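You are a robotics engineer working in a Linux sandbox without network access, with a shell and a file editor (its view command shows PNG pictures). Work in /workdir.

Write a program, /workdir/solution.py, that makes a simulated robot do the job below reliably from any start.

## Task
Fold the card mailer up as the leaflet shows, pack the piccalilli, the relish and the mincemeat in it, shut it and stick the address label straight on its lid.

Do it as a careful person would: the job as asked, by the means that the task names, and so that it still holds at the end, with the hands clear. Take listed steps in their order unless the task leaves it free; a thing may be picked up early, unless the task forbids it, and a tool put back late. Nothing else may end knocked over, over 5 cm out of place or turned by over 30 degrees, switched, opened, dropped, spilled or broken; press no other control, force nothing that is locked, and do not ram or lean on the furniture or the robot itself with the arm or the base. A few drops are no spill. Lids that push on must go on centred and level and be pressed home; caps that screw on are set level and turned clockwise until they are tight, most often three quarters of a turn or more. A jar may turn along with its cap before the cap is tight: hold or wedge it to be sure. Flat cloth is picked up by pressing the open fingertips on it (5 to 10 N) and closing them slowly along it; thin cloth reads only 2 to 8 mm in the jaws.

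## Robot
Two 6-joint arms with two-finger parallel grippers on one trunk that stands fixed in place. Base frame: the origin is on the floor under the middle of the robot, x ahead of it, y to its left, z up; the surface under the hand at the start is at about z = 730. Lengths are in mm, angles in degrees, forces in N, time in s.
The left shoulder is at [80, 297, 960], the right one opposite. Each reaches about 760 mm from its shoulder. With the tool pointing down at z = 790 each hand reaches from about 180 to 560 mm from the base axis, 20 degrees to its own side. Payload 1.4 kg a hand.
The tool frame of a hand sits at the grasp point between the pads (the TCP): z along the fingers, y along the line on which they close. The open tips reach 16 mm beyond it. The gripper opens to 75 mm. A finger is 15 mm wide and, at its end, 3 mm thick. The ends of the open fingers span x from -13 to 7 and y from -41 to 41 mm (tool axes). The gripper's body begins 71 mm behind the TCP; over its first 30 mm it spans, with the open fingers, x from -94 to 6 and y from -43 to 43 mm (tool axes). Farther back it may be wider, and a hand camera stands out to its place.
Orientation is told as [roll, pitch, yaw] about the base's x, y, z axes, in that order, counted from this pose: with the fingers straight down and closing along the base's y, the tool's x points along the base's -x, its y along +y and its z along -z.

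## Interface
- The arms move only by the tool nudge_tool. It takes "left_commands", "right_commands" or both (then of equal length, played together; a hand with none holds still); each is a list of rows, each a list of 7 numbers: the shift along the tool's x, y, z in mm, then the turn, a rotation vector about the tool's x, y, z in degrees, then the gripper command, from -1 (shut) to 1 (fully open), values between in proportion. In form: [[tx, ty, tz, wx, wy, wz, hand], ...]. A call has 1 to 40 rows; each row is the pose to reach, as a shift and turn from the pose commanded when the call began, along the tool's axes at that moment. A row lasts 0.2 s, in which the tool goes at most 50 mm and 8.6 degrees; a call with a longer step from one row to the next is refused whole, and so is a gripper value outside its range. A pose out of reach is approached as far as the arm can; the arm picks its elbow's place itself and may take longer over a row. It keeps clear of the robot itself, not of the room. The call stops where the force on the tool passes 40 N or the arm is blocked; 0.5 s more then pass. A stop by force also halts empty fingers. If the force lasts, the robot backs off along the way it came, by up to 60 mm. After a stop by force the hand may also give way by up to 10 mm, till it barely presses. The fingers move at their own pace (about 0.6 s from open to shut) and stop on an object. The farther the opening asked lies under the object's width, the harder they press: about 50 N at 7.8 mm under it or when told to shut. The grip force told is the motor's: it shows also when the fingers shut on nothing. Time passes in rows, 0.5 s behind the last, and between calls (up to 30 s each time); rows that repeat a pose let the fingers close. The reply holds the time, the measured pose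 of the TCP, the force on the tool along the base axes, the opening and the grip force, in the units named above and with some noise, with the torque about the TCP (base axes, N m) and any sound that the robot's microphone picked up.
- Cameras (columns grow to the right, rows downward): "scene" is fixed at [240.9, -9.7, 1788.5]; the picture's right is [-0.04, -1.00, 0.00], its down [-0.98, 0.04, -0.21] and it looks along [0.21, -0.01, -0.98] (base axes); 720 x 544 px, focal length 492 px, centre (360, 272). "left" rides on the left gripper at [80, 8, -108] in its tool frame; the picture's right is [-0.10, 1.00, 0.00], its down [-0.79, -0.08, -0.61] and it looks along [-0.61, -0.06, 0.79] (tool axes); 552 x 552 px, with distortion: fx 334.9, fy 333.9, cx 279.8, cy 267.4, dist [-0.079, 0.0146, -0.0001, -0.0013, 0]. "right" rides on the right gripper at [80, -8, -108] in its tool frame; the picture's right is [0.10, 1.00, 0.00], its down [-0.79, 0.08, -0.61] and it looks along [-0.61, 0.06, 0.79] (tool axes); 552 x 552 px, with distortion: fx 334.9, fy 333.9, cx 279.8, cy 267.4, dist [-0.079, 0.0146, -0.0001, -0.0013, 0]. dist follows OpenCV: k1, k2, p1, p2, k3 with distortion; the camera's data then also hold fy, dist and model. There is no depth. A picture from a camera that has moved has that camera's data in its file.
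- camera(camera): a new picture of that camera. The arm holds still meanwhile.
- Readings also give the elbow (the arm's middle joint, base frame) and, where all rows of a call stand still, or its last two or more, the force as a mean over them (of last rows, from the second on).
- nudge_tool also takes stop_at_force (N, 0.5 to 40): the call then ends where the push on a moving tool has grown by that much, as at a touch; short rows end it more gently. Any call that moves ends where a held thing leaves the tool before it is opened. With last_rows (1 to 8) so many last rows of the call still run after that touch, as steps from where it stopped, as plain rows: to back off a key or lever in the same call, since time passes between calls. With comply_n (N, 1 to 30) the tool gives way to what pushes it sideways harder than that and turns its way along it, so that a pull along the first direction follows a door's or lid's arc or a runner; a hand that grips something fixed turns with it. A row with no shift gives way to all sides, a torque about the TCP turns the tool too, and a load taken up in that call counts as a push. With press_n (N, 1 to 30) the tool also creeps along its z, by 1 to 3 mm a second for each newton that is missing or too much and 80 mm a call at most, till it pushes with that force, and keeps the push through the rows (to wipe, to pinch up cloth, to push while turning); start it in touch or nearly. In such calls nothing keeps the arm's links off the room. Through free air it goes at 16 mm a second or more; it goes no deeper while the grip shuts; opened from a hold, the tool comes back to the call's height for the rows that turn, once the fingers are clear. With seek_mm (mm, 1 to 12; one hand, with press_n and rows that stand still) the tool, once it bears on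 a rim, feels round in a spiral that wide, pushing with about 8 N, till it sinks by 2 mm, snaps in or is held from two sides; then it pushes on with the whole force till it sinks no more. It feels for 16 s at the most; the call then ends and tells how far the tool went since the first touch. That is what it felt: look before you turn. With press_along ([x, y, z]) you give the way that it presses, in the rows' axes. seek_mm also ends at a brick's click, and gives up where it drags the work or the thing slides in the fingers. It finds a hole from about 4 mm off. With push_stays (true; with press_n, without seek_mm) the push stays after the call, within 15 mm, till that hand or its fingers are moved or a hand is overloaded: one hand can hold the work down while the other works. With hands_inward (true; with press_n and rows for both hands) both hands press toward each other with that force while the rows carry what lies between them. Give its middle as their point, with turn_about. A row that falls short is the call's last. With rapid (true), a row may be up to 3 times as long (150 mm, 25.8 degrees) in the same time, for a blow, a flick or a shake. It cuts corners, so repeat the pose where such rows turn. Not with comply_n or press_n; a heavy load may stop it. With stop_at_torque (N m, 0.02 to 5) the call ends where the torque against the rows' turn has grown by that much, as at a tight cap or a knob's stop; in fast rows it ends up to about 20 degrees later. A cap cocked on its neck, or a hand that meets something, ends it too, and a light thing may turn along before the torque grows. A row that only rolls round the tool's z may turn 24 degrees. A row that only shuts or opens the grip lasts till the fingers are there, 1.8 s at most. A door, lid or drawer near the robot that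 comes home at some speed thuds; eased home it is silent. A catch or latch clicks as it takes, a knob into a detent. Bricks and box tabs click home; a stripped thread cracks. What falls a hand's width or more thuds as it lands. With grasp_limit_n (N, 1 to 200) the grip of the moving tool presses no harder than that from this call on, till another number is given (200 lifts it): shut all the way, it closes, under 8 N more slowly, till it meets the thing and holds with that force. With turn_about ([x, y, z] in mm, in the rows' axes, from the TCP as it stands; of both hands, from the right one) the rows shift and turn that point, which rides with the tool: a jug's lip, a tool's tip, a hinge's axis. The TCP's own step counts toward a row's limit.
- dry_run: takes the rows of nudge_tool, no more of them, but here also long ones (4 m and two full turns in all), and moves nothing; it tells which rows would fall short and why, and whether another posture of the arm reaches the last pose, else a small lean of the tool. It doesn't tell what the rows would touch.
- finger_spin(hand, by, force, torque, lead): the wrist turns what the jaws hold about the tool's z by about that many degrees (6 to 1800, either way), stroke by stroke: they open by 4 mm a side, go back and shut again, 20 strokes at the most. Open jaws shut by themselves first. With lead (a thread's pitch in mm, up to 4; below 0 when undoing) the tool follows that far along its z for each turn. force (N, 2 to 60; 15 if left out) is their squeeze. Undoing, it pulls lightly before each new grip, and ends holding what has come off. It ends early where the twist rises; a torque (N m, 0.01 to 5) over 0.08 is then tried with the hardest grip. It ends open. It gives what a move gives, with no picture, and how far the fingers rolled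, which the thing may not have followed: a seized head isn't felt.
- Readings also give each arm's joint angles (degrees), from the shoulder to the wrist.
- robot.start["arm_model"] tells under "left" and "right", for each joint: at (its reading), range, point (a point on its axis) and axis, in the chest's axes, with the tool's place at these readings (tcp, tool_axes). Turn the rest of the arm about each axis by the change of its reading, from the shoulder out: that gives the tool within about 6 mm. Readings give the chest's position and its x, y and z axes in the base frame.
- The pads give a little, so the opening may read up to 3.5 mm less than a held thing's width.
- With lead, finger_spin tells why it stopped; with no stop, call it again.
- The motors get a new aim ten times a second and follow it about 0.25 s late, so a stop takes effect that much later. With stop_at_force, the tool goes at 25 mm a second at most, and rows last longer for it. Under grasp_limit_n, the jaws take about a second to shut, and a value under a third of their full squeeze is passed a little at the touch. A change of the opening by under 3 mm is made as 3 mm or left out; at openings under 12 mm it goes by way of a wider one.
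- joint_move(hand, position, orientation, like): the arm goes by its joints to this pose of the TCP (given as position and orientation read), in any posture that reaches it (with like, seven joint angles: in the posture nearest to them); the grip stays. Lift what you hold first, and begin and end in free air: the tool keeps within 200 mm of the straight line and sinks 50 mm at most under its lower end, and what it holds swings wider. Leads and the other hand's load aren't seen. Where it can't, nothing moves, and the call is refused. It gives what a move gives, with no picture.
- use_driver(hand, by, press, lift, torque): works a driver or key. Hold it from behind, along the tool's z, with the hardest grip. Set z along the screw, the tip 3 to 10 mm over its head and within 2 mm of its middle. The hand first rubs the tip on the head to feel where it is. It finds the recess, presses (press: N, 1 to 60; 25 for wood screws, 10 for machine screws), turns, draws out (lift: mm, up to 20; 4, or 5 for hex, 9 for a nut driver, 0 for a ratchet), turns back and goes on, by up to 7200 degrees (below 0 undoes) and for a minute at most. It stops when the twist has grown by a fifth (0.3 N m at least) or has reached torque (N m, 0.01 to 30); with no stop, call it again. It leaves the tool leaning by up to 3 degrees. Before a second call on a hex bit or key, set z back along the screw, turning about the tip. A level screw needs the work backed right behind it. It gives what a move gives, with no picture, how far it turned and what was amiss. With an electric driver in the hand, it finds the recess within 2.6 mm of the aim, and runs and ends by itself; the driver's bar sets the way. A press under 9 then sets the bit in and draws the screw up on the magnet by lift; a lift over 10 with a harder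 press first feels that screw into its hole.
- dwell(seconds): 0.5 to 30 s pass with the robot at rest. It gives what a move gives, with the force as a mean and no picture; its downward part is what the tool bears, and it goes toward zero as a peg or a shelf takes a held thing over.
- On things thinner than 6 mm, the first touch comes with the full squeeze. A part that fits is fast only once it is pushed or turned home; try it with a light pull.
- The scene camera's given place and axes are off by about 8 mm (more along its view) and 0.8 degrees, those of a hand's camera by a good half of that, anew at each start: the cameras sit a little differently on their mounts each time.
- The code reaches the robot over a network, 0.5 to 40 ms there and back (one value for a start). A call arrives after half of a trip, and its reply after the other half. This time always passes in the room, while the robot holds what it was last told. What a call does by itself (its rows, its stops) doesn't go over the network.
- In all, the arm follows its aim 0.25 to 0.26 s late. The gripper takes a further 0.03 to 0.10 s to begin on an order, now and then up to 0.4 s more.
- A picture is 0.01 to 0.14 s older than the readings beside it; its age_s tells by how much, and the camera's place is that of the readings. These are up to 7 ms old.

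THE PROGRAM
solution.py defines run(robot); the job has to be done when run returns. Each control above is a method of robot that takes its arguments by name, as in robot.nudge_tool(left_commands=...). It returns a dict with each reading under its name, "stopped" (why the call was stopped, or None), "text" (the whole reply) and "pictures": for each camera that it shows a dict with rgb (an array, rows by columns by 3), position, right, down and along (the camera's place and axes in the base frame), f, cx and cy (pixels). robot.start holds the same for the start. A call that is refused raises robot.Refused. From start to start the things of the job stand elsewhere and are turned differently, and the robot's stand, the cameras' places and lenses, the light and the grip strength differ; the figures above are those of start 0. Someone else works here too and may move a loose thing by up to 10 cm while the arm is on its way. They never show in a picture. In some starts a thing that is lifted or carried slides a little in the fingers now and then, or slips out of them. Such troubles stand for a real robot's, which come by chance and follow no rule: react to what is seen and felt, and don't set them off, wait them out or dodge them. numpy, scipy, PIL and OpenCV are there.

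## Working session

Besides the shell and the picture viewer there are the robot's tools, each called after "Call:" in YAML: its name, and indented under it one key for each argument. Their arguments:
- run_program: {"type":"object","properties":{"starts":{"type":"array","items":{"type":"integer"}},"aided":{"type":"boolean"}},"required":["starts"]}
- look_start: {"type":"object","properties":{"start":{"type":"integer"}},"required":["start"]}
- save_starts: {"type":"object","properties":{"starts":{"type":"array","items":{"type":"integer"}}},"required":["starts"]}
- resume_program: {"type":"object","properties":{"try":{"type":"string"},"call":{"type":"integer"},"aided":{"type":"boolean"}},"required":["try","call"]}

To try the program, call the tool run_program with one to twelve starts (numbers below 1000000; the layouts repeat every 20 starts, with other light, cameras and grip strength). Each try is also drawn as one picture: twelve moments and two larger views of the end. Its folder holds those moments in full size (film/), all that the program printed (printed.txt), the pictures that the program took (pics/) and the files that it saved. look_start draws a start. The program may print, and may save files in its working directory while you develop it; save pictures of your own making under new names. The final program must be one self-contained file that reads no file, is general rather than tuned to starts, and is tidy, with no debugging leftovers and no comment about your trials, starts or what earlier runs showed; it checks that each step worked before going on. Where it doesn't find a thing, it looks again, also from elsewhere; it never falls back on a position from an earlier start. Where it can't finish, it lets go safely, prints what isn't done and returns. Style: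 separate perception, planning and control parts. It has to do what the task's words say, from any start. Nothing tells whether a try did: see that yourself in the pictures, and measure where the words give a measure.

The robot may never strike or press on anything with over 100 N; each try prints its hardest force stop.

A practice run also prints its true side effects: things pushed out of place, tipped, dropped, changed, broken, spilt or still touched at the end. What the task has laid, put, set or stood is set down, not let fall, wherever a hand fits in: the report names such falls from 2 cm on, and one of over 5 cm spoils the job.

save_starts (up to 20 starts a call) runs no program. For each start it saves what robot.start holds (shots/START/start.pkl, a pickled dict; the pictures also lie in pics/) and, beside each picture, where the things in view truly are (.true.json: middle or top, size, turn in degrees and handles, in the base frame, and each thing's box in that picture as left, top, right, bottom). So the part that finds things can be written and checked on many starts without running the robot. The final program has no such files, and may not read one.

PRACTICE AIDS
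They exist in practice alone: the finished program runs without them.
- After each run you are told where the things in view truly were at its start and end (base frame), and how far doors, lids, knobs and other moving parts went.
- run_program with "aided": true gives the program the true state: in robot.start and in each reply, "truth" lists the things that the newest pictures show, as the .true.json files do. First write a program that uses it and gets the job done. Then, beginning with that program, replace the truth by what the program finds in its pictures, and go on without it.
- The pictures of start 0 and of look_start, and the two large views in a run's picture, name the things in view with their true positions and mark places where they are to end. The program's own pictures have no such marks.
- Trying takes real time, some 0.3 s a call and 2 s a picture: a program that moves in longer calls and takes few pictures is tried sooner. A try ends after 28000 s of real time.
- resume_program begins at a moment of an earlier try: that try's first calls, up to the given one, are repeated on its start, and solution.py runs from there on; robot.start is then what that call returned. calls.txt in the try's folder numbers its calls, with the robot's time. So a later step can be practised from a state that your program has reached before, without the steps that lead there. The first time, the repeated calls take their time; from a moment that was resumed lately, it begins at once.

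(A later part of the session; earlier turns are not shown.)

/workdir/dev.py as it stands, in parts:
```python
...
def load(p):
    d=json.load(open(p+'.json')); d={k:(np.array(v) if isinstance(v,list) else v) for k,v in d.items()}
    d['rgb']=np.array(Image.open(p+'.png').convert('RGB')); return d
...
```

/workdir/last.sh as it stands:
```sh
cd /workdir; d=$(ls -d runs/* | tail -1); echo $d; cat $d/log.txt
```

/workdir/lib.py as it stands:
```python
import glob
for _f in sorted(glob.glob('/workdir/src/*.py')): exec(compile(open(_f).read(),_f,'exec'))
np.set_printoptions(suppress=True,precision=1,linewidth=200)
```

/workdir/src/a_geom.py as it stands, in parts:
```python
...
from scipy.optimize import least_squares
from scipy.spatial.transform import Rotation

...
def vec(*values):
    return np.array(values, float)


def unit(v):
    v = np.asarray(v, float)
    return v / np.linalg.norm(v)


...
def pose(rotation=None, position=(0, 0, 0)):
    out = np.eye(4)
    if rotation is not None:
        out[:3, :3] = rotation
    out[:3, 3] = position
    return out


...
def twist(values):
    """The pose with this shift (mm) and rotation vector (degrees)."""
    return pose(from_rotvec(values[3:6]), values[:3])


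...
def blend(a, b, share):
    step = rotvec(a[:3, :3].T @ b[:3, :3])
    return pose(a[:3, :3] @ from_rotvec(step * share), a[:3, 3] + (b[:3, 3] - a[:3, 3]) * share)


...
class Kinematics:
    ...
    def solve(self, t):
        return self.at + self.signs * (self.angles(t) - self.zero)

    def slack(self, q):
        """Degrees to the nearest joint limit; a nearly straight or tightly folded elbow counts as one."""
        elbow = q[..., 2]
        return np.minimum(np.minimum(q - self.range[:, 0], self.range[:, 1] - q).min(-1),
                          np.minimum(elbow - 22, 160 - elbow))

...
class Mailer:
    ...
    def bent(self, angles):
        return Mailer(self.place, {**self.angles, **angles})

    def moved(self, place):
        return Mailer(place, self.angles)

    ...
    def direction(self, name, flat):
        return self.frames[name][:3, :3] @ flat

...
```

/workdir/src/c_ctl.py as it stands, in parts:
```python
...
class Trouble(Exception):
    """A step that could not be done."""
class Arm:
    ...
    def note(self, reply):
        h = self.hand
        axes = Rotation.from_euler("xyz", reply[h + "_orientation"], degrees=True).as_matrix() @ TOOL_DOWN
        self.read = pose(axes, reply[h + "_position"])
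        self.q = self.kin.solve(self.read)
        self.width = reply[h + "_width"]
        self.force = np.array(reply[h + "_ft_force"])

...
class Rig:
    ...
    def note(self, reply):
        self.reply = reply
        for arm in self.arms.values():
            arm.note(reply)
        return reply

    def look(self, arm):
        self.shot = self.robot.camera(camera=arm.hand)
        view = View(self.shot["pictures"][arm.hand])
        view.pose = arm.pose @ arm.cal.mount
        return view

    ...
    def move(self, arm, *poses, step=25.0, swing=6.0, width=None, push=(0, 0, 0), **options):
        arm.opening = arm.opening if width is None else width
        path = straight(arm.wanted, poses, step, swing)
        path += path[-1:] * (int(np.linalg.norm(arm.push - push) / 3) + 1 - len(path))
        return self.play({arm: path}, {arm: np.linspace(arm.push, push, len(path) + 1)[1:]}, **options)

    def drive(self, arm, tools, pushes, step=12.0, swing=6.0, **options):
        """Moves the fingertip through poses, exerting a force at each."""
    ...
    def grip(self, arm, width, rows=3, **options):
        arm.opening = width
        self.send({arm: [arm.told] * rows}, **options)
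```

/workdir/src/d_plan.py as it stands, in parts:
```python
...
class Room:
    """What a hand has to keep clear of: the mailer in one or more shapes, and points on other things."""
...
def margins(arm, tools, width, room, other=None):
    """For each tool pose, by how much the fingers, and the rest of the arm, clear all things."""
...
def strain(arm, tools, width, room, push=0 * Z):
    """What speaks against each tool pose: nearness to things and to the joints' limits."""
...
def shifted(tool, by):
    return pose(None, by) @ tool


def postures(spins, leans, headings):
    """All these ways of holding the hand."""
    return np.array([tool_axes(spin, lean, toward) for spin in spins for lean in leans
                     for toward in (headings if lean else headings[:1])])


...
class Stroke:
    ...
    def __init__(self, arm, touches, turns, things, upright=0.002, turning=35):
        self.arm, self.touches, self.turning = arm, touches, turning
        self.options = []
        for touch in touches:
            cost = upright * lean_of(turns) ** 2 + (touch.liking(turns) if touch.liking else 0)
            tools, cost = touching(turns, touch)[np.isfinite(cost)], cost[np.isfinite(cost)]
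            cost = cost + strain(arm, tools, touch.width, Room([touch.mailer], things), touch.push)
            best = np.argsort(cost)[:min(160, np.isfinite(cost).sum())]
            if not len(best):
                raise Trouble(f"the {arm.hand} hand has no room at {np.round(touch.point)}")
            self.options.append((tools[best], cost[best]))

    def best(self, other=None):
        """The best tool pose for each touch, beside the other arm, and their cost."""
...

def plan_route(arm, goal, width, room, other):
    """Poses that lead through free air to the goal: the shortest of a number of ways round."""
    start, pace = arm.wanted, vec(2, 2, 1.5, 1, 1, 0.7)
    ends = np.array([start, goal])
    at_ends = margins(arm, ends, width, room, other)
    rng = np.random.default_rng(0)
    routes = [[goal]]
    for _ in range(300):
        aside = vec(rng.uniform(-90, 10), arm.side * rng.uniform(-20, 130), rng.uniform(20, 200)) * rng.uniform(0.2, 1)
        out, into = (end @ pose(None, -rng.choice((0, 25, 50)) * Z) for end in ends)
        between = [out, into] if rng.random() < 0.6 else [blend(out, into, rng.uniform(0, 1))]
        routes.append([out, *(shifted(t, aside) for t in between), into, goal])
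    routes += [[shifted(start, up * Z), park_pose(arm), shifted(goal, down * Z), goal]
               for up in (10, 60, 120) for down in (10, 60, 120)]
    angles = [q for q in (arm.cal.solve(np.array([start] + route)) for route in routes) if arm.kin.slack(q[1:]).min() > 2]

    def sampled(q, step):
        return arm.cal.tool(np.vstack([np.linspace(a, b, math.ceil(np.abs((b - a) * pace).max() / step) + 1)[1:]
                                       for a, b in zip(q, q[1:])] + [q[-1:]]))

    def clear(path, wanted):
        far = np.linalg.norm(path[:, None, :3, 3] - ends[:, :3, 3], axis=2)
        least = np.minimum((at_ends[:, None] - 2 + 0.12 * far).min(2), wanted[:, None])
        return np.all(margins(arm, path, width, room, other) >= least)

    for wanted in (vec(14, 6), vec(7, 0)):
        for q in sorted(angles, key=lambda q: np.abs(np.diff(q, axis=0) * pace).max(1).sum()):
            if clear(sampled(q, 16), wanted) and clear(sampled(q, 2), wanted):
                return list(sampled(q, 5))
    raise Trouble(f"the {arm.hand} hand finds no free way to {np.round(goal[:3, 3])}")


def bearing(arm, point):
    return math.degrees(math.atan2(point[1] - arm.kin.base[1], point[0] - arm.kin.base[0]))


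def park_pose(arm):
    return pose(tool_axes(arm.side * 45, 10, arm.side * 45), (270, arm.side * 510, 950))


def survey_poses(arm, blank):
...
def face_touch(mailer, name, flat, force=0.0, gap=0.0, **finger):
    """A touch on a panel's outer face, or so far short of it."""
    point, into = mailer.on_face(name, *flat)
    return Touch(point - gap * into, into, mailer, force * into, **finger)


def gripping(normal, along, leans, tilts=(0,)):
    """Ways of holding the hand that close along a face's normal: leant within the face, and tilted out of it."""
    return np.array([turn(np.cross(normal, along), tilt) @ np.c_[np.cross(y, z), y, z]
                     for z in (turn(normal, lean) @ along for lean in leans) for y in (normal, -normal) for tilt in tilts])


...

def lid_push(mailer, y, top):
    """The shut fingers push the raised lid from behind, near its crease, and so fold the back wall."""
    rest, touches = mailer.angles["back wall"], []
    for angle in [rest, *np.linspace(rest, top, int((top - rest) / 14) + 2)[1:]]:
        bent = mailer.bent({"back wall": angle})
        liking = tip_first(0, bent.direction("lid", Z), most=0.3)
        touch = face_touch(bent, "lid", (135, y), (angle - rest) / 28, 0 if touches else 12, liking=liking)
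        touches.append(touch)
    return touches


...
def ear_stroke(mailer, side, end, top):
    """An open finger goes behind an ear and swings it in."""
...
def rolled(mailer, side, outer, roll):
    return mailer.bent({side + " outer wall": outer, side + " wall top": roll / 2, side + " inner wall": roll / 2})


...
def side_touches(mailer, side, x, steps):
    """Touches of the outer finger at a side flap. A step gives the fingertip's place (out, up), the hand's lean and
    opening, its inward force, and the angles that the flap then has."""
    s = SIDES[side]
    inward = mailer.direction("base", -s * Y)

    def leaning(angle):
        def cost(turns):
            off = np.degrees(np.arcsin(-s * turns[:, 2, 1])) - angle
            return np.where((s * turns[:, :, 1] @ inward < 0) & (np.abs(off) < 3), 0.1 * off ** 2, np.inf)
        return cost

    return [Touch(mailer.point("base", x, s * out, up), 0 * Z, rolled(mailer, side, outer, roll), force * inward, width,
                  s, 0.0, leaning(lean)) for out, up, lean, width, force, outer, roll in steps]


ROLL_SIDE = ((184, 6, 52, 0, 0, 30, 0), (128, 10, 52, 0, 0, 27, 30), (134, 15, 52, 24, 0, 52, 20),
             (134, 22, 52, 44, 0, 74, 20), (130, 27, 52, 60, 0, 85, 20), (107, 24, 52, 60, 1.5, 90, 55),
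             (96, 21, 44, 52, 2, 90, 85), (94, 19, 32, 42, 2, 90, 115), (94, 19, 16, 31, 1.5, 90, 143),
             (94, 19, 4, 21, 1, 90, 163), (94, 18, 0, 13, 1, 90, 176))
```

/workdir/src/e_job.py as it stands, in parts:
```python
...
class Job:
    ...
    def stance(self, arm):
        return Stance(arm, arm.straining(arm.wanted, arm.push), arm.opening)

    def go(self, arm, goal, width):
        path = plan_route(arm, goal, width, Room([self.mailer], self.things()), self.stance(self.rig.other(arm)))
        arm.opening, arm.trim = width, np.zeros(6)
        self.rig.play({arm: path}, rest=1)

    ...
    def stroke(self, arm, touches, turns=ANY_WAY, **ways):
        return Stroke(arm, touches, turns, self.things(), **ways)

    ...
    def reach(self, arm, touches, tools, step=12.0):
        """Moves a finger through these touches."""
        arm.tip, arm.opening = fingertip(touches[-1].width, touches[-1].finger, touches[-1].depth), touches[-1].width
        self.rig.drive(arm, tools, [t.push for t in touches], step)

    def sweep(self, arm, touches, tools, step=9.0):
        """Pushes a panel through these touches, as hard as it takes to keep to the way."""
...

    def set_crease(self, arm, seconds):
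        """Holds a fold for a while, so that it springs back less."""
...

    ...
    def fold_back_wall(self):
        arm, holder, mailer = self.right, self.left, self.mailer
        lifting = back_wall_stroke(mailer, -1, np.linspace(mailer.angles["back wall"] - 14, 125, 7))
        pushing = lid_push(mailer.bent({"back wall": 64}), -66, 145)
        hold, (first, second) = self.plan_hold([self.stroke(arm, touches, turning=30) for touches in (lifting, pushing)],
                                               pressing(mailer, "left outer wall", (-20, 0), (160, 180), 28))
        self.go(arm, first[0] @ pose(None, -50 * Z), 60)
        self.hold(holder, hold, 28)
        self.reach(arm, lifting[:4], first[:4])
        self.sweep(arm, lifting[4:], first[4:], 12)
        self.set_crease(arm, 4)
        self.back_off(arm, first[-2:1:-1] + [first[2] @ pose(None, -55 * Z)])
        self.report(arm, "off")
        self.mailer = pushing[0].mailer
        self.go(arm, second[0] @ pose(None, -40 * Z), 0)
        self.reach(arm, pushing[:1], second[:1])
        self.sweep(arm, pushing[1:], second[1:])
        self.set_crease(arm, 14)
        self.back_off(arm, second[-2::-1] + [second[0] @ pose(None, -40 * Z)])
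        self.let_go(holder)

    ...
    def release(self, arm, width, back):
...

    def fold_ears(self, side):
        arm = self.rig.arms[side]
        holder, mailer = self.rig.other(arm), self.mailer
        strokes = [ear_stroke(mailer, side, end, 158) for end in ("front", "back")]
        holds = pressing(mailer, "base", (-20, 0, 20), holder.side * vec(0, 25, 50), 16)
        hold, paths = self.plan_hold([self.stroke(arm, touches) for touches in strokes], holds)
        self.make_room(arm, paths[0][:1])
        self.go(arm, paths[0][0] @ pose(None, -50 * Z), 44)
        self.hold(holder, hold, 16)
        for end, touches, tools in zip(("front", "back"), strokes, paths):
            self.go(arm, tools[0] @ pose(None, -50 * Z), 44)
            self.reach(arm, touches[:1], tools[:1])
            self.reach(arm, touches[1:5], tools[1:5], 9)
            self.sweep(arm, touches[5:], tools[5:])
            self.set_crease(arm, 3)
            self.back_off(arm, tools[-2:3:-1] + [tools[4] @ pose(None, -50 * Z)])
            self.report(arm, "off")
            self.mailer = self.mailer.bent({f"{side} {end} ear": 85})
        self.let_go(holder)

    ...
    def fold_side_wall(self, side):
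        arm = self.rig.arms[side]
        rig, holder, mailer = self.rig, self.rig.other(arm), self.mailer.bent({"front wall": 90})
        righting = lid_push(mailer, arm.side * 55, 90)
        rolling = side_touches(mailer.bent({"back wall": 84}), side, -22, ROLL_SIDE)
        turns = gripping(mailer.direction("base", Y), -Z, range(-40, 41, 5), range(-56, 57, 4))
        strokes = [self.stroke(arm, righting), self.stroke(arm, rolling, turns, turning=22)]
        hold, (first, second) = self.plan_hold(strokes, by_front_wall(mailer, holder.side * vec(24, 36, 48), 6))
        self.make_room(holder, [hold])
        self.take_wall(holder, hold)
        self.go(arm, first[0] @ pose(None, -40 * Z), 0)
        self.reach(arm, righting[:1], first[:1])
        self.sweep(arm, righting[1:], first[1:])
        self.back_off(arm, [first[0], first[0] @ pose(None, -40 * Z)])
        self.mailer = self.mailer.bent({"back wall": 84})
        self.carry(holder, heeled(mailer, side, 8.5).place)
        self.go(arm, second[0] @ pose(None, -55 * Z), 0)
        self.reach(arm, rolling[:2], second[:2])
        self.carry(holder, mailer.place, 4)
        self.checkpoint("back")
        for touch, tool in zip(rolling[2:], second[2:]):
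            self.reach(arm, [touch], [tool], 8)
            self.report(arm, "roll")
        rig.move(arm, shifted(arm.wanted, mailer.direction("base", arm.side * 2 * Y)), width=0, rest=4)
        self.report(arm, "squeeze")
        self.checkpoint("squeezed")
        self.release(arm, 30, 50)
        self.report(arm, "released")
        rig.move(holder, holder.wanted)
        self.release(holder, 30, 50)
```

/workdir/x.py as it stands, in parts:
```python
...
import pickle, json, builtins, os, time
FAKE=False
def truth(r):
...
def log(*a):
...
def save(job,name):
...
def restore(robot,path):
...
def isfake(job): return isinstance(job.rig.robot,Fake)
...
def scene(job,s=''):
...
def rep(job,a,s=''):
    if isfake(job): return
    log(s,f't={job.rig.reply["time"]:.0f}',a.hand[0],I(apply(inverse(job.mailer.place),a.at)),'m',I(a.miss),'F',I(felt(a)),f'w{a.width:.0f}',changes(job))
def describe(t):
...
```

View /workdir/v/s.png

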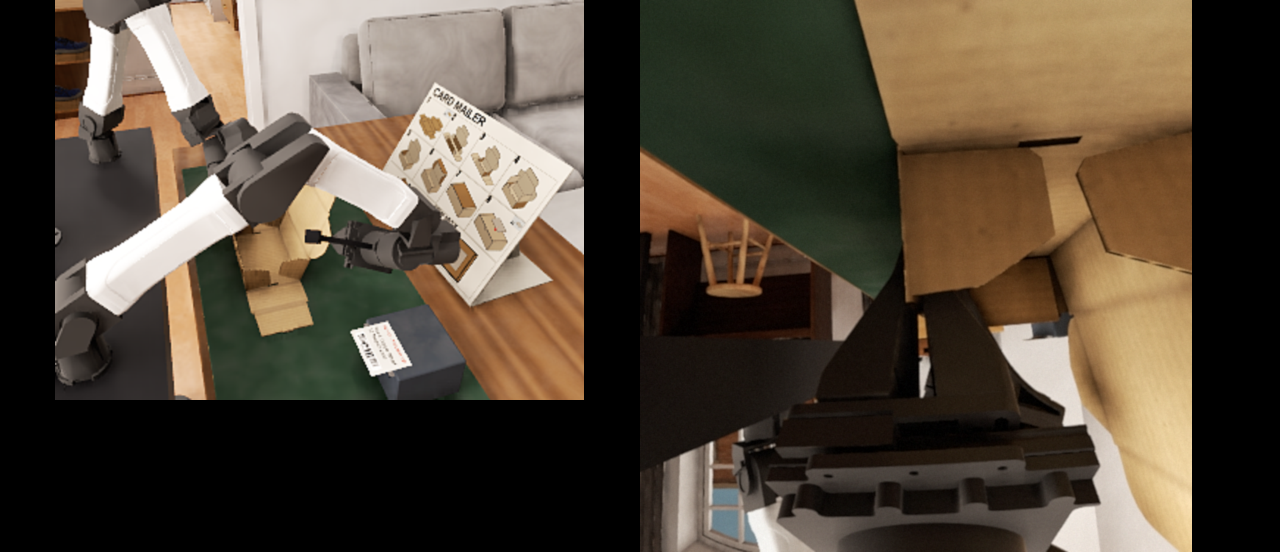

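```bash
cd /workdir && python - <<'EOF'
s=open('src/d_plan.py').read()
a=s.index('ROLL_SIDE =')
s=s[:a]+'''ROLL_SIDE = ((184, 6, 52, 0, 0, 30, 0), (128, 10, 52, 0, 0, 27, 30), (134, 15, 52, 24, 0, 52, 20),
             (134, 22, 52, 44, 0, 74, 20), (126, 29, 52, 56, 0, 86, 20), (105, 28, 52, 52, 1.5, 90, 55),
             (97, 27, 44, 41, 2, 90, 85), (95, 26, 28, 34, 3, 90, 115), (95, 23, 12, 28, 4, 90, 140),
             (95, 18, 0, 21, 4, 90, 160), (95, 10, 0, 13, 4, 90, 175))
'''
s=s.replace("rolled(mailer, side, outer, roll), force * inward, width,","rolled(mailer, side, outer, roll),\n                  force * unit(inward * max(90 - roll, 0) - 40 * Z), width,")
open('src/d_plan.py','w').write(s)
EOF
cat > solution.py <<'EOF'
import sys; sys.path.insert(0,'/workdir')
from x import *
def run(robot):
    job=self=restore(robot,'055_start2/back'); rig=job.rig; arm=job.right; holder=job.left
    if robot: self.mailer=self.mailer.moved(shifted(self.mailer.place,vec(5,6,0)))
    mailer=self.mailer
    rolling = side_touches(mailer, 'right', -22, ROLL_SIDE)[2:]
    turns = gripping(mailer.direction("base", Y), -Z, range(-40, 41, 5), range(-56, 57, 4))
    second,cost=self.stroke(arm,rolling,turns,turning=22).best(self.stance(holder)); self.note('roll',arm,cost,second)
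    for touch, tool in zip(rolling, second):
        self.reach(arm, [touch], [tool], 8)
        self.report(arm, "roll")
    rig.grip(arm,0,grasp_limit_n=10); rep(job,arm,'light'); log(rig.reply.get('right_grip_force'))
    save(job,'light')
    rig.drive(arm,[shifted(arm.wanted,-2*Z)],[-11*Z]); rep(job,arm,'down')
    rig.drive(arm,[arm.pose],[0*Z])
    self.release(arm, 30, 50)
    self.report(arm, "released")
if __name__=='__main__': run(None)
EOF
python solution.py
```

```text
   roll r 17 -0/52/90 -2/52/84 -5/53/77 -6/46/69 -5/34/52 -2/23/30 0/20/0
40.2
SAVED light workdir 202
```

Call:
resume_program:
  try: "055_start2"
  call: 192
  aided: true

```text
start 2: the program ran to its end; ended at 539 s after 14 calls; force stops 0; side effects: parcel front is still touched; parcel right roll is still touched; parcel right inner is still touched; picture: runs/057_start2/film.png
truly, at the start (base frame, mm): card mailer middle [347.0, -30.0, 740.0], turned -90.0 degrees; piccalilli middle [340.0, 287.0, 758.0], turned 177.0 degrees; card mailer inside top [351.0, -30.0, 742.0], turned -90.0 degrees; relish middle [282.0, 208.0, 758.0], turned -91.0 degrees; mincemeat middle [600.0, 274.0, 758.0], turned -96.0 degrees; address label middle [461.0, -365.0, 814.0], turned -90.0 degrees; card mailer left inner wall middle [348.0, 147.0, 740.0], turned to -0.0 degrees (shut 90.0, open 0.0); card mailer right outer wall middle [346.0, -147.0, 740.0], turned to 0.0 degrees (shut 90.0, open 0.0); card mailer right front ear middle [270.0, -139.0, 740.0], turned to -0.0 degrees (shut 90.0, open 0.0); card mailer front wall middle [269.0, -29.0, 740.0], turned to 0.0 degrees (shut 90.0, open 0.0); card mailer right wall top middle [346.0, -177.0, 740.0], turned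 to -0.0 degrees (shut 90.0, open 0.0); card mailer left wall top middle [348.0, 118.0, 740.0], turned to -0.0 degrees (shut 90.0, open 0.0); card mailer right inner wall middle [346.0, -206.0, 740.0], turned to -0.0 degrees (shut 90.0, open 0.0); card mailer right back ear middle [423.0, -140.0, 740.0], turned to 0.0 degrees (shut 90.0, open 0.0); card mailer left outer wall middle [347.0, 88.0, 740.0], turned to 0.0 degrees (shut 90.0, open 0.0); card mailer back wall middle [425.0, -30.0, 740.0], turned to -0.0 degrees (shut 90.0, open 0.0)
truly, at the end (base frame, mm): card mailer middle [353.0, -22.0, 740.0], turned -89.0 degrees; piccalilli middle [341.0, 287.0, 758.0], turned 177.0 degrees; card mailer inside top [357.0, -22.0, 742.0], turned -89.0 degrees; relish middle [282.0, 208.0, 758.0], turned -91.0 degrees; mincemeat middle [601.0, 274.0, 758.0], turned -96.0 degrees; address label middle [461.0, -365.0, 814.0], turned -90.0 degrees; card mailer left front ear middle [323.0, 64.0, 766.0], turned to 93.9 degrees (shut 90.0, open 0.0); card mailer right wall top middle [354.0, -120.0, 796.0], turned to 42.0 degrees (shut 90.0, open 0.0); card mailer right front ear middle [325.0, -110.0, 766.0], turned to 89.4 degrees (shut 90.0, open 0.0); card mailer right inner wall middle [353.0, -94.0, 792.0], turned to 72.7 degrees (shut 90.0, open 0.0); card mailer front wall middle [301.0, -22.0, 767.0], turned to 90.1 degrees (shut 90.0, open 0.0); card mailer right outer wall middle [354.0, -117.0, 767.0], turned to 79.5 degrees (shut 90.0, open 0.0); card mailer right back ear middle [388.0, -110.0, 769.0], turned to 88.2 degrees (shut 90.0, open 0.0); card mailer left outer wall middle [351.0, 96.0, 741.0], turned to 0.9 degrees (shut 90.0, open 0.0); card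 mailer left back ear middle [386.0, 66.0, 769.0], turned to 90.3 degrees (shut 90.0, open 0.0); card mailer left wall top middle [351.0, 126.0, 741.0], turned to 1.3 degrees (shut 90.0, open 0.0)
truly, parts that move: card mailer left inner wall turns from 90 (shut) to 0 (open) degrees: -0 at the start, -0 to 0.8 on the way, 0.8 at the end; card mailer right outer wall turns from 90 (shut) to 0 (open) degrees: 0 at the start, 0 to 91.3 on the way, 79.5 at the end; card mailer right front ear turns from 90 (shut) to 0 (open) degrees: -0 at the start, -0 to 111 on the way, 89.4 at the end; card mailer front wall turns from 90 (shut) to 0 (open) degrees: 0 at the start, 0 to 91.4 on the way, 90.1 at the end; card mailer right wall top turns from 90 (shut) to 0 (open) degrees: -0 at the start, -0.1 to 74.7 on the way, 42 at the end; card mailer left wall top turns from 90 (shut) to 0 (open) degrees: -0 at the start, -0.2 to 1.3 on the way, 1.3 at the end; card mailer right inner wall turns from 90 (shut) to 0 (open) degrees: -0 at the start, -0 to 115.5 on the way, 72.7 at the end; card mailer right back ear turns from 90 (shut) to 0 (open) degrees: 0 at the start, 0 to 100.2 on the way, 88.2 at the end
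```

```bash
sh /workdir/last.sh | grep -v "^   [hp]"
```

```text
runs/057_start2
   roll r 16 -0/52/90 -2/52/84 -5/53/77 -6/46/69 -5/34/52 -2/23/30 0/20/0
roll t=522 r -18,-136,13 m 4,-2,-2 F -1,0,0 w24 M[353,-21,741] y-89 t0 fw=90 lbe=90 lfe=94 rbe=97 rfe=94 riw=2 row=52 rwt=2
roll t=524 r -23,-138,17 m -1,-4,-5 F 0,1,1 w44 M[353,-21,740] row=73
roll t=525 r -25,-129,25 m -3,-3,-4 F 0,1,-1 w56 M[353,-22,740] row=88
roll t=526 r -32,-113,22 m -10,-8,-6 F 1,6,-4 w52 rfe=110 riw=9 row=91 rwt=35
roll t=527 r -30,-100,27 m -8,-3,0 F 1,4,-6 w42 rbe=99 rfe=111 riw=12 rwt=71
roll t=529 r -28,-92,31 m -6,3,5 F 2,3,-11 w34 rbe=100 rfe=108 riw=35 rwt=75
roll t=530 r -25,-92,24 m -3,3,1 F 1,0,-5 w27 rbe=95 rfe=96 riw=78 rwt=70
roll t=531 r -24,-92,19 m -2,3,1 F 1,0,-5 w19 rbe=92 rfe=94 riw=99 row=90 rwt=66
roll t=533 r -23,-92,15 m -1,3,5 F 1,0,-8 w12 rbe=90 rfe=90 riw=110
light t=534 r -23,-93,13 m -1,2,3 F 1,0,-7 w10 riw=112 rwt=67
7.0
SAVED light 057_start2 202
down t=536 r -22,-92,7 m 0,3,-1 F -1,-1,-10 w9 riw=116 rwt=64
released t=539 r -36,-92,53 m 4,0,-1 F -1,0,2 w30 rbe=88 rfe=89 riw=73 row=80 rwt=42
```

```bash
cd /workdir && python - <<'EOF'
import json,glob
seen={}
for f in sorted(glob.glob('shots/2/pics/*.true.json'))+sorted(glob.glob('shots/0/pics/*.true.json')):
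    d=json.load(open(f)); d=d if isinstance(d,list) else d.get('things',d)
    for t in d:
        if 'mailer' in t['name'] and 'left' not in t['name']: seen.setdefault(t['name'],t)
for n,t in seen.items(): print({k:v for k,v in t.items() if k not in('box','shut','open','now','tilt','yaw','kind')})
EOF
python - <<'EOF'
import sys; sys.path.insert(0,'/workdir')
from x import *
job=restore(None,'057_start2/light')
for n,t in job.rig.robot.seen.items():
    if 'right' in n or n in('front wall','back wall','M'): print(n,{k:v for k,v in t.items() if k in('centre','now','size','hinge','point','at')})
EOF
```

```text
{'name': 'card mailer', 'centre': [347.0, -30.0, 740.0], 'size': [181.0, 103.0, 3.0], 'foot_top_z': [739.0, 742.0]}
{'name': 'card mailer inside', 'top': [351.0, -30.0, 742.0], 'size': [137.0, 76.0]}
{'name': 'card mailer right outer wall', 'centre': [346.0, -147.0, 740.0], 'moves': 'turns', 'axis': [-1.0, 0.01, 0.0], 'pivot': [346.0, -120.0, 740.0], 'shut_open': [90.0, 0.0]}
{'name': 'card mailer right front ear', 'centre': [270.0, -139.0, 740.0], 'handles': [[273.0, -156.0, 740.0]], 'moves': 'turns', 'axis': [-1.0, 0.01, 0.0], 'pivot': [268.0, -117.0, 740.0], 'shut_open': [90.0, 0.0]}
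{'name': 'card mailer front wall', 'centre': [269.0, -29.0, 740.0], 'moves': 'turns', 'axis': [0.01, 1.0, 0.0], 'pivot': [295.0, -29.0, 740.0], 'shut_open': [90.0, 0.0]}
{'name': 'card mailer right wall top', 'centre': [346.0, -177.0, 740.0], 'moves': 'turns', 'axis': [-1.0, 0.01, 0.0], 'pivot': [346.0, -173.0, 740.0], 'shut_open': [90.0, 0.0]}
{'name': 'card mailer right inner wall', 'centre': [346.0, -206.0, 740.0], 'handles': [[346.0, -224.0, 740.0]], 'moves': 'turns', 'axis': [-1.0, 0.01, 0.0], 'pivot': [346.0, -180.0, 740.0], 'shut_open': [90.0, 0.0]}
{'name': 'card mailer right back ear', 'centre': [423.0, -140.0, 740.0], 'handles': [[419.0, -157.0, 740.0]], 'moves': 'turns', 'axis': [-1.0, 0.01, 0.0], 'pivot': [425.0, -117.0, 740.0], 'shut_open': [90.0, 0.0]}
{'name': 'card mailer back wall', 'centre': [425.0, -30.0, 740.0], 'moves': 'turns', 'axis': [-0.01, -1.0, 0.0], 'pivot': [398.0, -30.0, 740.0], 'shut_open': [90.0, 0.0]}
M {'centre': [353.0, -22.0, 740.0], 'size': [181.0, 103.0, 3.0]}
right inner wall {'centre': [354.0, -106.0, 770.0], 'now': 112.1}
right wall top {'centre': [354.0, -109.0, 795.0], 'now': 66.9}
right outer wall {'centre': [354.0, -112.0, 767.0], 'now': 90.0}
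right front ear {'centre': [325.0, -109.0, 766.0], 'now': 89.5}
front wall {'centre': [301.0, -22.0, 767.0], 'now': 90.1}
back wall {'centre': [407.0, -15.0, 779.0], 'now': 79.7}
right back ear {'centre': [388.0, -109.0, 769.0], 'now': 90.1}
right lid wing {'centre': [426.0, -119.0, 842.0], 'now': 0.4}
```

```bash
cd /workdir && python - <<'EOF'
s=open('src/d_plan.py').read()
s=s.replace("def lid_push(mailer, y, top):","def lid_push(mailer, spot, top):").replace('''face_touch(bent, "lid", (135, y), (angle - rest) / 28, 0 if touches else 12, liking=liking)
        touches.append(touch)''','''0''').replace('''        touch = 0
''','''        force = 3 * (angle - rest) / (spot[0] - 51.5)
        touches.append(face_touch(bent, "lid", spot, force, 0 if touches else 12, liking=liking))
''')
open('src/d_plan.py','w').write(s)
s=open('src/e_job.py').read()
s=s.replace('''{"back wall": 64}), -66, 145)''','''{"back wall": 64}), (135, -66), 145)''').replace("lid_push(mailer, arm.side * 55, 90)","lid_push(mailer, (135, arm.side * 55), 90)")
open('src/e_job.py','w').write(s)
EOF
cat > solution.py <<'EOF'
import sys; sys.path.insert(0,'/workdir')
from x import *
def run(robot):
    job=self=restore(robot,'057_start2/light'); rig=job.rig; arm=job.right; holder=job.left
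    self.mailer=self.mailer.bent({'back wall':80,'right outer wall':90,'right wall top':70,'right inner wall':110})
    rig.move(holder, holder.wanted); self.release(holder, 30, 50); rep(job,holder,'let go')
    ts=lid_push(self.mailer,(185,50),91)
    tools,cost=self.stroke(holder,ts).best(self.stance(arm)); self.note('lid',holder,cost,tools)
    self.go(holder,tools[0]@pose(None,-40*Z),0); self.reach(holder,ts[:1],tools[:1]); self.sweep(holder,ts[1:],tools[1:])
    job.rig.reply=scene(job) if robot else job.rig.reply
    save(job,'pushed')
    rig.grip(arm,14); rep(job,arm,'open')
    rig.drive(arm,[shifted(arm.wanted,16*Z)],[0*Z]); rep(job,arm,'up')
    rig.grip(arm,0,grasp_limit_n=10); rep(job,arm,'light')
    for f in (7,10,12):
        rig.drive(arm,[shifted(arm.wanted,-5*Z)],[-f*Z],3); rep(job,arm,'down')
    if robot: rig.look(arm)
    rig.drive(arm,[arm.pose],[0*Z])
    self.release(arm, 30, 50)
    self.report(arm, "released")
if __name__=='__main__': run(None)
EOF
python solution.py
```

```text
   lid l 1 0/22/-100 -0/12/-100
SAVED pushed workdir 208
```

Call:
resume_program:
  try: "057_start2"
  call: 202
  aided: true

```text
start 2: the program ran to its end; ended at 560 s after 17 calls; force stops 0; side effects: parcel right side is still touched; parcel right inner is still touched; parcel flap is still touched; picture: runs/058_start2/film.png
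truly, at the start (base frame, mm): card mailer middle [347.0, -30.0, 740.0], turned -90.0 degrees; piccalilli middle [340.0, 287.0, 758.0], turned 177.0 degrees; card mailer inside top [351.0, -30.0, 742.0], turned -90.0 degrees; relish middle [282.0, 208.0, 758.0], turned -91.0 degrees; mincemeat middle [600.0, 274.0, 758.0], turned -96.0 degrees; address label middle [461.0, -365.0, 814.0], turned -90.0 degrees; card mailer left inner wall middle [348.0, 147.0, 740.0], turned to -0.0 degrees (shut 90.0, open 0.0); card mailer right outer wall middle [346.0, -147.0, 740.0], turned to 0.0 degrees (shut 90.0, open 0.0); card mailer right front ear middle [270.0, -139.0, 740.0], turned to -0.0 degrees (shut 90.0, open 0.0); card mailer front wall middle [269.0, -29.0, 740.0], turned to 0.0 degrees (shut 90.0, open 0.0); card mailer right wall top middle [346.0, -177.0, 740.0], turned to -0.0 degrees (shut 90.0, open 0.0); card mailer left wall top middle [348.0, 118.0, 740.0], turned to -0.0 degrees (shut 90.0, open 0.0); card mailer right inner wall middle [346.0, -206.0, 740.0], turned to -0.0 degrees (shut 90.0, open 0.0); card mailer right back ear middle [423.0, -140.0, 740.0], turned to 0.0 degrees (shut 90.0, open 0.0); card mailer left outer wall middle [347.0, 88.0, 740.0], turned to 0.0 degrees (shut 90.0, open 0.0); card mailer back wall middle [425.0, -30.0, 740.0], turned to -0.0 degrees (shut 90.0, open 0.0)
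truly, at the end (base frame, mm): card mailer middle [329.0, -39.0, 771.0], turned -89.0 degrees; relish middle [282.0, 208.0, 758.0], turned -91.0 degrees; mincemeat middle [601.0, 274.0, 758.0], turned -96.0 degrees; address label middle [461.0, -365.0, 814.0], turned -90.0 degrees; card mailer right front ear middle [300.0, -122.0, 813.0], turned to 89.1 degrees (shut 90.0, open 0.0); card mailer right inner wall middle [332.0, -109.0, 816.0], turned to 99.3 degrees (shut 90.0, open 0.0); card mailer right outer wall middle [332.0, -126.0, 811.0], turned to 87.6 degrees (shut 90.0, open 0.0); card mailer right wall top middle [333.0, -120.0, 839.0], turned to 55.2 degrees (shut 90.0, open 0.0); card mailer left lid wing middle [392.0, 75.0, 854.0], turned to -0.0 degrees (shut 90.0, open 0.0); card mailer lid middle [394.0, -23.0, 869.0], turned to 1.1 degrees (shut 90.0, open 0.0); card mailer right back ear middle [363.0, -121.0, 809.0], turned to 89.1 degrees (shut 90.0, open 0.0); card mailer tuck flap middle [403.0, -12.0, 940.0], turned to -0.1 degrees (shut 90.0, open 0.0); card mailer front wall middle [276.0, -36.0, 800.0], turned to 84.8 degrees (shut 90.0, open 0.0); card mailer back wall middle [384.0, -35.0, 794.0], turned to 84.8 degrees (shut 90.0, open 0.0); card mailer left back ear middle [360.0, 52.0, 782.0], turned to 90.2 degrees (shut 90.0, open 0.0); card mailer right lid wing middle [396.0, -120.0, 885.0], turned to 0.4 degrees (shut 90.0, open 0.0)
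truly, parts that move: card mailer left inner wall turns from 90 (shut) to 0 (open) degrees: -0 at the start, -0 to -0 on the way, -0 at the end; card mailer right outer wall turns from 90 (shut) to 0 (open) degrees: 0 at the start, 0 to 91.3 on the way, 87.6 at the end; card mailer right front ear turns from 90 (shut) to 0 (open) degrees: -0 at the start, -0 to 111 on the way, 89.1 at the end; card mailer front wall turns from 90 (shut) to 0 (open) degrees: 0 at the start, 0 to 90.4 on the way, 84.8 at the end; card mailer right wall top turns from 90 (shut) to 0 (open) degrees: -0 at the start, -0 to 74.7 on the way, 55.2 at the end; card mailer left wall top turns from 90 (shut) to 0 (open) degrees: -0 at the start, -0 to 1.3 on the way, 1.3 at the end; card mailer right inner wall turns from 90 (shut) to 0 (open) degrees: -0 at the start, -0 to 114.4 on the way, 99.3 at the end; card mailer right back ear turns from 90 (shut) to 0 (open) degrees: 0 at the start, 0 to 100.2 on the way, 89.1 at the end
```

```bash
sh /workdir/last.sh | grep -v "^   [hp]"
```

```text
runs/058_start2
let go t=538 l -51,72,58 m 5,-3,0 F -1,1,1 w30 M[353,-22,741] y-89 t0 fw=90 lbe=90 lfe=94 rbe=90 rfe=90 riw=114 row=90 rwt=66
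   lid l 1 0/22/-100 -0/12/-100
 s t=549 l 57,48,126 m 1,-2,-7 F 0,0,2 w0 bw=87 lid=5
scene  M[353, -22, 741] y-89 t0 bw=87 fw=90 lid=5 rbe=90 rfe=90 riw=114 row=90 rwt=66
SAVED pushed 058_start2 209
open t=550 r -26,-96,7 m -4,-1,-3 F 0,0,-2 w14 M[350,-26,740] fw=89 lid=2 riw=110 rwt=65
up t=551 r -21,-95,25 m 1,0,-1 F 0,0,1 w14 M[353,-24,754] y-87 t5 bw=88 riw=111 rwt=64
light t=553 r -24,-97,25 m -2,-2,-1 F 0,0,0 w9 M[353,-24,759] y-89 t2 riw=114 rwt=66
down t=554 r -36,-105,10 m -14,-10,-11 F 0,0,-2 w9 M[340,-33,742] t1 riw=113 rwt=67
down t=555 r -37,-104,7 m -15,-9,-9 F 0,0,-6 w9 M[340,-33,740] t0 riw=112 rwt=68
down t=556 r -37,-104,8 m -15,-9,-3 F 1,0,-13 w9 
released t=560 r -49,-99,55 m 3,4,-1 F -1,0,1 w30 M[329,-39,771] t9 bw=85 fw=85 rbe=89 rfe=89 riw=99 row=88 rwt=55
```

```bash
cd /workdir && python - <<'EOF'
s=open('src/e_job.py').read()
s=s.replace('''(135, -66), 145)''','''(120, -62), 147)''')
s=s.replace('''        self.sweep(arm, pushing[1:], second[1:])
        self.set_crease(arm, 14)
''','''        self.sweep(arm, pushing[1:-1], second[1:-1])
        arm.trim = np.zeros(6)
        self.reach(arm, [pushing[-1]._replace(push=8 * unit(pushing[-1].into - Z))], second[-1:])
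        self.set_crease(arm, 14)
''').replace("ear_stroke(mailer, side, end, 158)","ear_stroke(mailer, side, end, 150)")
s=s.replace('''        rig.move(arm, shifted(arm.wanted, mailer.direction("base", arm.side * 2 * Y)), width=0, rest=4)
''','''        rig.grip(arm, 0, grasp_limit_n=10)
''').replace('''        self.checkpoint("back")
''','''        self.checkpoint("back")
        second = [shifted(t, vec(5, 6, 0)) for t in second]
''')
open('src/e_job.py','w').write(s)
s=open('x.py').read()
s=s.replace("    if isfake(job): return\n    log(s,","    if isfake(job) or s.strip() in QUIET: return\n    log(s,").replace("FAKE=False","QUIET=set()")
open('x.py','w').write(s)
EOF
cat > solution.py <<'EOF'
import sys; sys.path.insert(0,'/workdir')
from x import *
def run(robot):
    job=self=restore(robot,'053_start2/f'); rig=job.rig; QUIET.add('s')
    job.fold_back_wall(); job.observe({'back wall':86}); save(job,'b')
    job.fold_ears('right'); job.observe({'back wall':70})
    job.fold_ears('left'); job.observe(); save(job,'c')
    job.fold_side_wall('right'); job.observe(); save(job,'right')
if __name__=='__main__': run(None)
EOF
python solution.py | grep -v "^   push"
```

```text
   hold l 46 -0/10/-120Traceback (most recent call last):
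  File "/workdir/solution.py", line 9, in <module>
    if __name__=='__main__': run(None)
                             ~~~^^^^^^
  File "/workdir/solution.py", line 5, in run
    job.fold_back_wall(); job.observe({'back wall':86}); save(job,'b')
    ~~~~~~~~~~~~~~~~~~^^
  File "/workdir/src/e_job.py", line 176, in fold_back_wall
    self.go(arm, second[0] @ pose(None, -40 * Z), 0)
    ~~~~~~~^^^^^^^^^^^^^^^^^^^^^^^^^^^^^^^^^^^^^^^^^
  File "/workdir/src/e_job.py", line 41, in go
    path = plan_route(arm, goal, width, Room([self.mailer], self.things()), self.stance(self.rig.other(arm)))
  File "/workdir/src/d_plan.py", line 305, in plan_route
    raise Trouble(f"the {arm.hand} hand finds no free way to {np.round(goal[:3, 3])}")
lib.Trouble: the right hand finds no free way to [ 469. -124.  833.]
```

Call:
resume_program:
  try: "053_start2"
  call: 105
  aided: true

```text
start 2: the program crashed; ended at 310 s after 10 calls; force stops 0; side effects: parcel left inner is still touched; picture: runs/059_start2/film.png
truly, at the start (base frame, mm): card mailer middle [347.0, -30.0, 740.0], turned -90.0 degrees; piccalilli middle [340.0, 287.0, 758.0], turned 177.0 degrees; card mailer inside top [351.0, -30.0, 742.0], turned -90.0 degrees; relish middle [282.0, 208.0, 758.0], turned -91.0 degrees; mincemeat middle [600.0, 274.0, 758.0], turned -96.0 degrees; address label middle [461.0, -365.0, 814.0], turned -90.0 degrees; card mailer left inner wall middle [348.0, 147.0, 740.0], turned to -0.0 degrees (shut 90.0, open 0.0); card mailer right outer wall middle [346.0, -147.0, 740.0], turned to 0.0 degrees (shut 90.0, open 0.0); card mailer right front ear middle [270.0, -139.0, 740.0], turned to -0.0 degrees (shut 90.0, open 0.0); card mailer front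 wall middle [269.0, -29.0, 740.0], turned to 0.0 degrees (shut 90.0, open 0.0); card mailer right wall top middle [346.0, -177.0, 740.0], turned to -0.0 degrees (shut 90.0, open 0.0); card mailer left wall top middle [348.0, 118.0, 740.0], turned to -0.0 degrees (shut 90.0, open 0.0); card mailer right inner wall middle [346.0, -206.0, 740.0], turned to -0.0 degrees (shut 90.0, open 0.0); card mailer right back ear middle [423.0, -140.0, 740.0], turned to 0.0 degrees (shut 90.0, open 0.0); card mailer left outer wall middle [347.0, 88.0, 740.0], turned to 0.0 degrees (shut 90.0, open 0.0); card mailer back wall middle [425.0, -30.0, 740.0], turned to -0.0 degrees (shut 90.0, open 0.0)
truly, at the end (base frame, mm): card mailer middle [347.0, -29.0, 740.0], turned -90.0 degrees; piccalilli middle [341.0, 287.0, 758.0], turned 177.0 degrees; card mailer inside top [351.0, -29.0, 742.0], turned -90.0 degrees; relish middle [282.0, 208.0, 758.0], turned -91.0 degrees; address label middle [461.0, -365.0, 814.0], turned -90.0 degrees; card mailer left inner wall middle [346.0, 148.0, 740.0], turned to 0.3 degrees (shut 90.0, open 0.0); card mailer left wall top middle [346.0, 119.0, 740.0], turned to -0.3 degrees (shut 90.0, open 0.0); card mailer left outer wall middle [346.0, 89.0, 740.0], turned to -0.0 degrees (shut 90.0, open 0.0); card mailer tuck flap middle [462.0, -28.0, 904.0], turned to 1.2 degrees (shut 90.0, open 0.0); card mailer right lid wing middle [437.0, -127.0, 837.0], turned to 0.0 degrees (shut 90.0, open 0.0); card mailer left front ear middle [291.0, 81.0, 765.0], turned to -0.9 degrees (shut 90.0, open 0.0); card mailer left back ear middle [408.0, 81.0, 764.0], turned to -0.4 degrees (shut 90.0, open 0.0); card mailer lid middle [436.0, -28.0,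 836.0], turned to 0.9 degrees (shut 90.0, open 0.0); card mailer left lid wing middle [436.0, 70.0, 837.0], turned to -0.0 degrees (shut 90.0, open 0.0); card mailer right back ear middle [408.0, -138.0, 764.0], turned to 0.0 degrees (shut 90.0, open 0.0); card mailer back wall middle [408.0, -28.0, 765.0], turned to 68.0 degrees (shut 90.0, open 0.0)
truly, parts that move: card mailer left inner wall turns from 90 (shut) to 0 (open) degrees: -0 at the start, -0 to 0.3 on the way, 0.3 at the end; card mailer right outer wall turns from 90 (shut) to 0 (open) degrees: 0 at the start, 0 to 0.1 on the way, 0.1 at the end; card mailer right front ear turns from 90 (shut) to 0 (open) degrees: -0 at the start, -5.8 to 0.1 on the way, -0.9 at the end; card mailer front wall turns from 90 (shut) to 0 (open) degrees: 0 at the start, 0 to 137.4 on the way, 81.6 at the end; card mailer right wall top turns from 90 (shut) to 0 (open) degrees: -0 at the start, -0 to -0 on the way, -0 at the end; card mailer left wall top turns from 90 (shut) to 0 (open) degrees: -0 at the start, -0.3 to 0.2 on the way, -0.3 at the end; card mailer right inner wall turns from 90 (shut) to 0 (open) degrees: -0 at the start, -0 to -0 on the way, -0 at the end; card mailer right back ear turns from 90 (shut) to 0 (open) degrees: 0 at the start, 0 to 0 on the way, 0 at the end
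Traceback (most recent call last):
  File "solution.py", line 5, in run
    job.fold_back_wall(); job.observe({'back wall':86}); save(job,'b')
    ~~~~~~~~~~~~~~~~~~^^
  File "/workdir/src/e_job.py", line 176, in fold_back_wall
    self.go(arm, second[0] @ pose(None, -40 * Z), 0)
    ~~~~~~~^^^^^^^^^^^^^^^^^^^^^^^^^^^^^^^^^^^^^^^^^
  File "/workdir/src/e_job.py", line 41, in go
    path = plan_route(arm, goal, width, Room([self.mailer], self.things()), self.stance(self.rig.other(arm)))
  File "/workdir/src/d_plan.py", line 305, in plan_route
    raise Trouble(f"the {arm.hand} hand finds no free way to {np.round(goal[:3, 3])}")
lib.Trouble: the right hand finds no free way to [ 469. -124.  833.]
```

```bash
sh /workdir/last.sh | grep -v "^   [hp]"
```

```text
runs/059_start2
set t=306 r -49,-75,128 m 2,0,3 F 1,2,-3 w60 M[347,-29,741] y-90 t0 fw=82 lid=7
off t=310 r 134,-115,174 m 5,-2,-3 F -1,0,0 w60 M[347,-29,740] bw=68
```

```bash
cd /workdir && python - <<'EOF'
s=open('src/d_plan.py').read()
a=s.index('def plan_route('); b=s.index('def bearing(')
s=s[:a]+'''def plan_route(arm, goal, width, room, other):
    """Poses that lead through free air to the goal: the shortest way through a web of poses around its two ends."""
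    start, pace = arm.wanted, vec(2, 2, 1.5, 1, 1, 0.7)
    ends = np.array([start, goal])
    at_ends = margins(arm, ends, width, room, other)
    rng = np.random.default_rng(0)
    web = [start, goal, park_pose(arm)]
    web += [shifted(end @ pose(None, -back * Z), up * Z) for end in ends for back in (0, 25, 60) for up in (1, 30, 80)]
    for _ in range(260):
        aside = vec(rng.uniform(-110, 40), arm.side * rng.uniform(-30, 170), rng.uniform(0, 220)) * rng.uniform(0.1, 1)
        between = blend(start, goal, np.clip(rng.uniform(-0.6, 1.6), 0, 1))
        web.append(shifted(between @ twist(np.r_[0, 0, -rng.uniform(0, 50), rng.normal(0, 8, 3)]), aside))
    angles = arm.cal.solve(np.array(web))
    angles = np.vstack([angles[:2], angles[2:][arm.kin.slack(angles[2:]) > 3]])

    def sampled(a, b, step):
        return arm.cal.tool(np.linspace(a, b, int(np.abs((b - a) * pace).max() / step) + 2)[1:])

    def clear(path, wanted):
        far = np.linalg.norm(path[:, None, :3, 3] - ends[:, :3, 3], axis=2)
        least = np.minimum((at_ends[:, None] - 2 + 0.01 * wanted[0] * far).min(2), wanted[:, None])
        return np.all(margins(arm, path, width, room, other) >= least, 0)

    for wanted in (vec(14, 6), vec(6, 0), vec(2, -5)):
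        nodes = angles[clear(arm.cal.tool(angles), wanted)]
        lengths = np.linalg.norm((nodes[:, None] - nodes) * pace, axis=2) + 3
        checked = np.zeros(lengths.shape, bool)
        for tried in range(260):
            totals, before = dijkstra(lengths ** (1 + tried / 150), indices=1, return_predecessors=True)
            if not np.isfinite(totals[0]):
                break
            path, i = [], 0
            while i != 1:
                j = before[i]
                if not (checked[i, j] or all(clear(sampled(nodes[i], nodes[j], step), wanted).all() for step in (14, 2))):
                    lengths[i, j] = lengths[j, i] = 0
                    break
                checked[i, j] = True
                path, i = path + list(sampled(nodes[i], nodes[j], 5)), j
            else:
                return path
    raise Trouble(f"the {arm.hand} hand finds no free way to {np.round(goal[:3, 3])}")


'''+s[b:]
s=s.replace('''            cost = cost + strain(arm, tools, touch.width, Room([touch.mailer], things), touch.push)
''','''            room = Room([touch.mailer], things)
            cost = cost + strain(arm, tools, touch.width, room, touch.push)
            if touch is touches[0]:
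                cost = cost + 0.3 * strain(arm, drawn_back(tools, 40), touch.width, room)
''').replace('''def postures(''','''def drawn_back(tool, by):
    return tool @ pose(None, -by * Z)


def postures(''')
open('src/d_plan.py','w').write(s)
s=open('src/a_geom.py').read()
s=s.replace("from scipy.spatial.transform","from scipy.sparse.csgraph import dijkstra\nfrom scipy.spatial.transform")
open('src/a_geom.py','w').write(s)
import re
s=open('src/e_job.py').read()
s=re.sub(r"([\w\.]+(?:\[\d\])*) @ pose\(None, -(\w+) \* Z\)",r"drawn_back(\1, \2)",s)
open('src/e_job.py','w').write(s)
EOF
time python solution.py
```

```text
   hold l 56 -0/10/-120
   push r 0 0/58/60 20/58/80 40/45/80 60/45/80 80/45/80 80/45/60
   push r 0 -20/58/100 -0/45/120 -0/22/120 20/12/100 20/12/120 20/0/0
SAVED b workdir 127
   hold l 39 60/20/-30
   push r 0 -60/32/80 -60/45/80 -60/32/80 -80/22/80 -80/32/80 -80/32/100
   push r 0 -0/22/140 -20/32/140 -40/32/140 -40/32/100 -40/22/80 -60/22/80
   hold r 36 120/20/90
   push l 0 60/22/-20 40/22/-40 40/22/-60 60/22/-60
   push l 0 40/32/-120 40/22/-80 40/22/-60 40/22/-40 40/22/-20 40/32/0
SAVED c workdir 171
   hold l 253 -89/40/-89
   push r 0 -20/58/100 -20/45/120 -20/32/120
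   push r 0 -4/53/78 -2/52/84 1/52/91 -2/52/84 -4/53/78 -6/46/69 -4/34/53 -2/23/30 1/20/1
SAVED back workdir 185
SAVED squeezed workdir 195
SAVED right workdir 200
real	0m17.590s
user	0m16.568s
sys	0m0.926s
```

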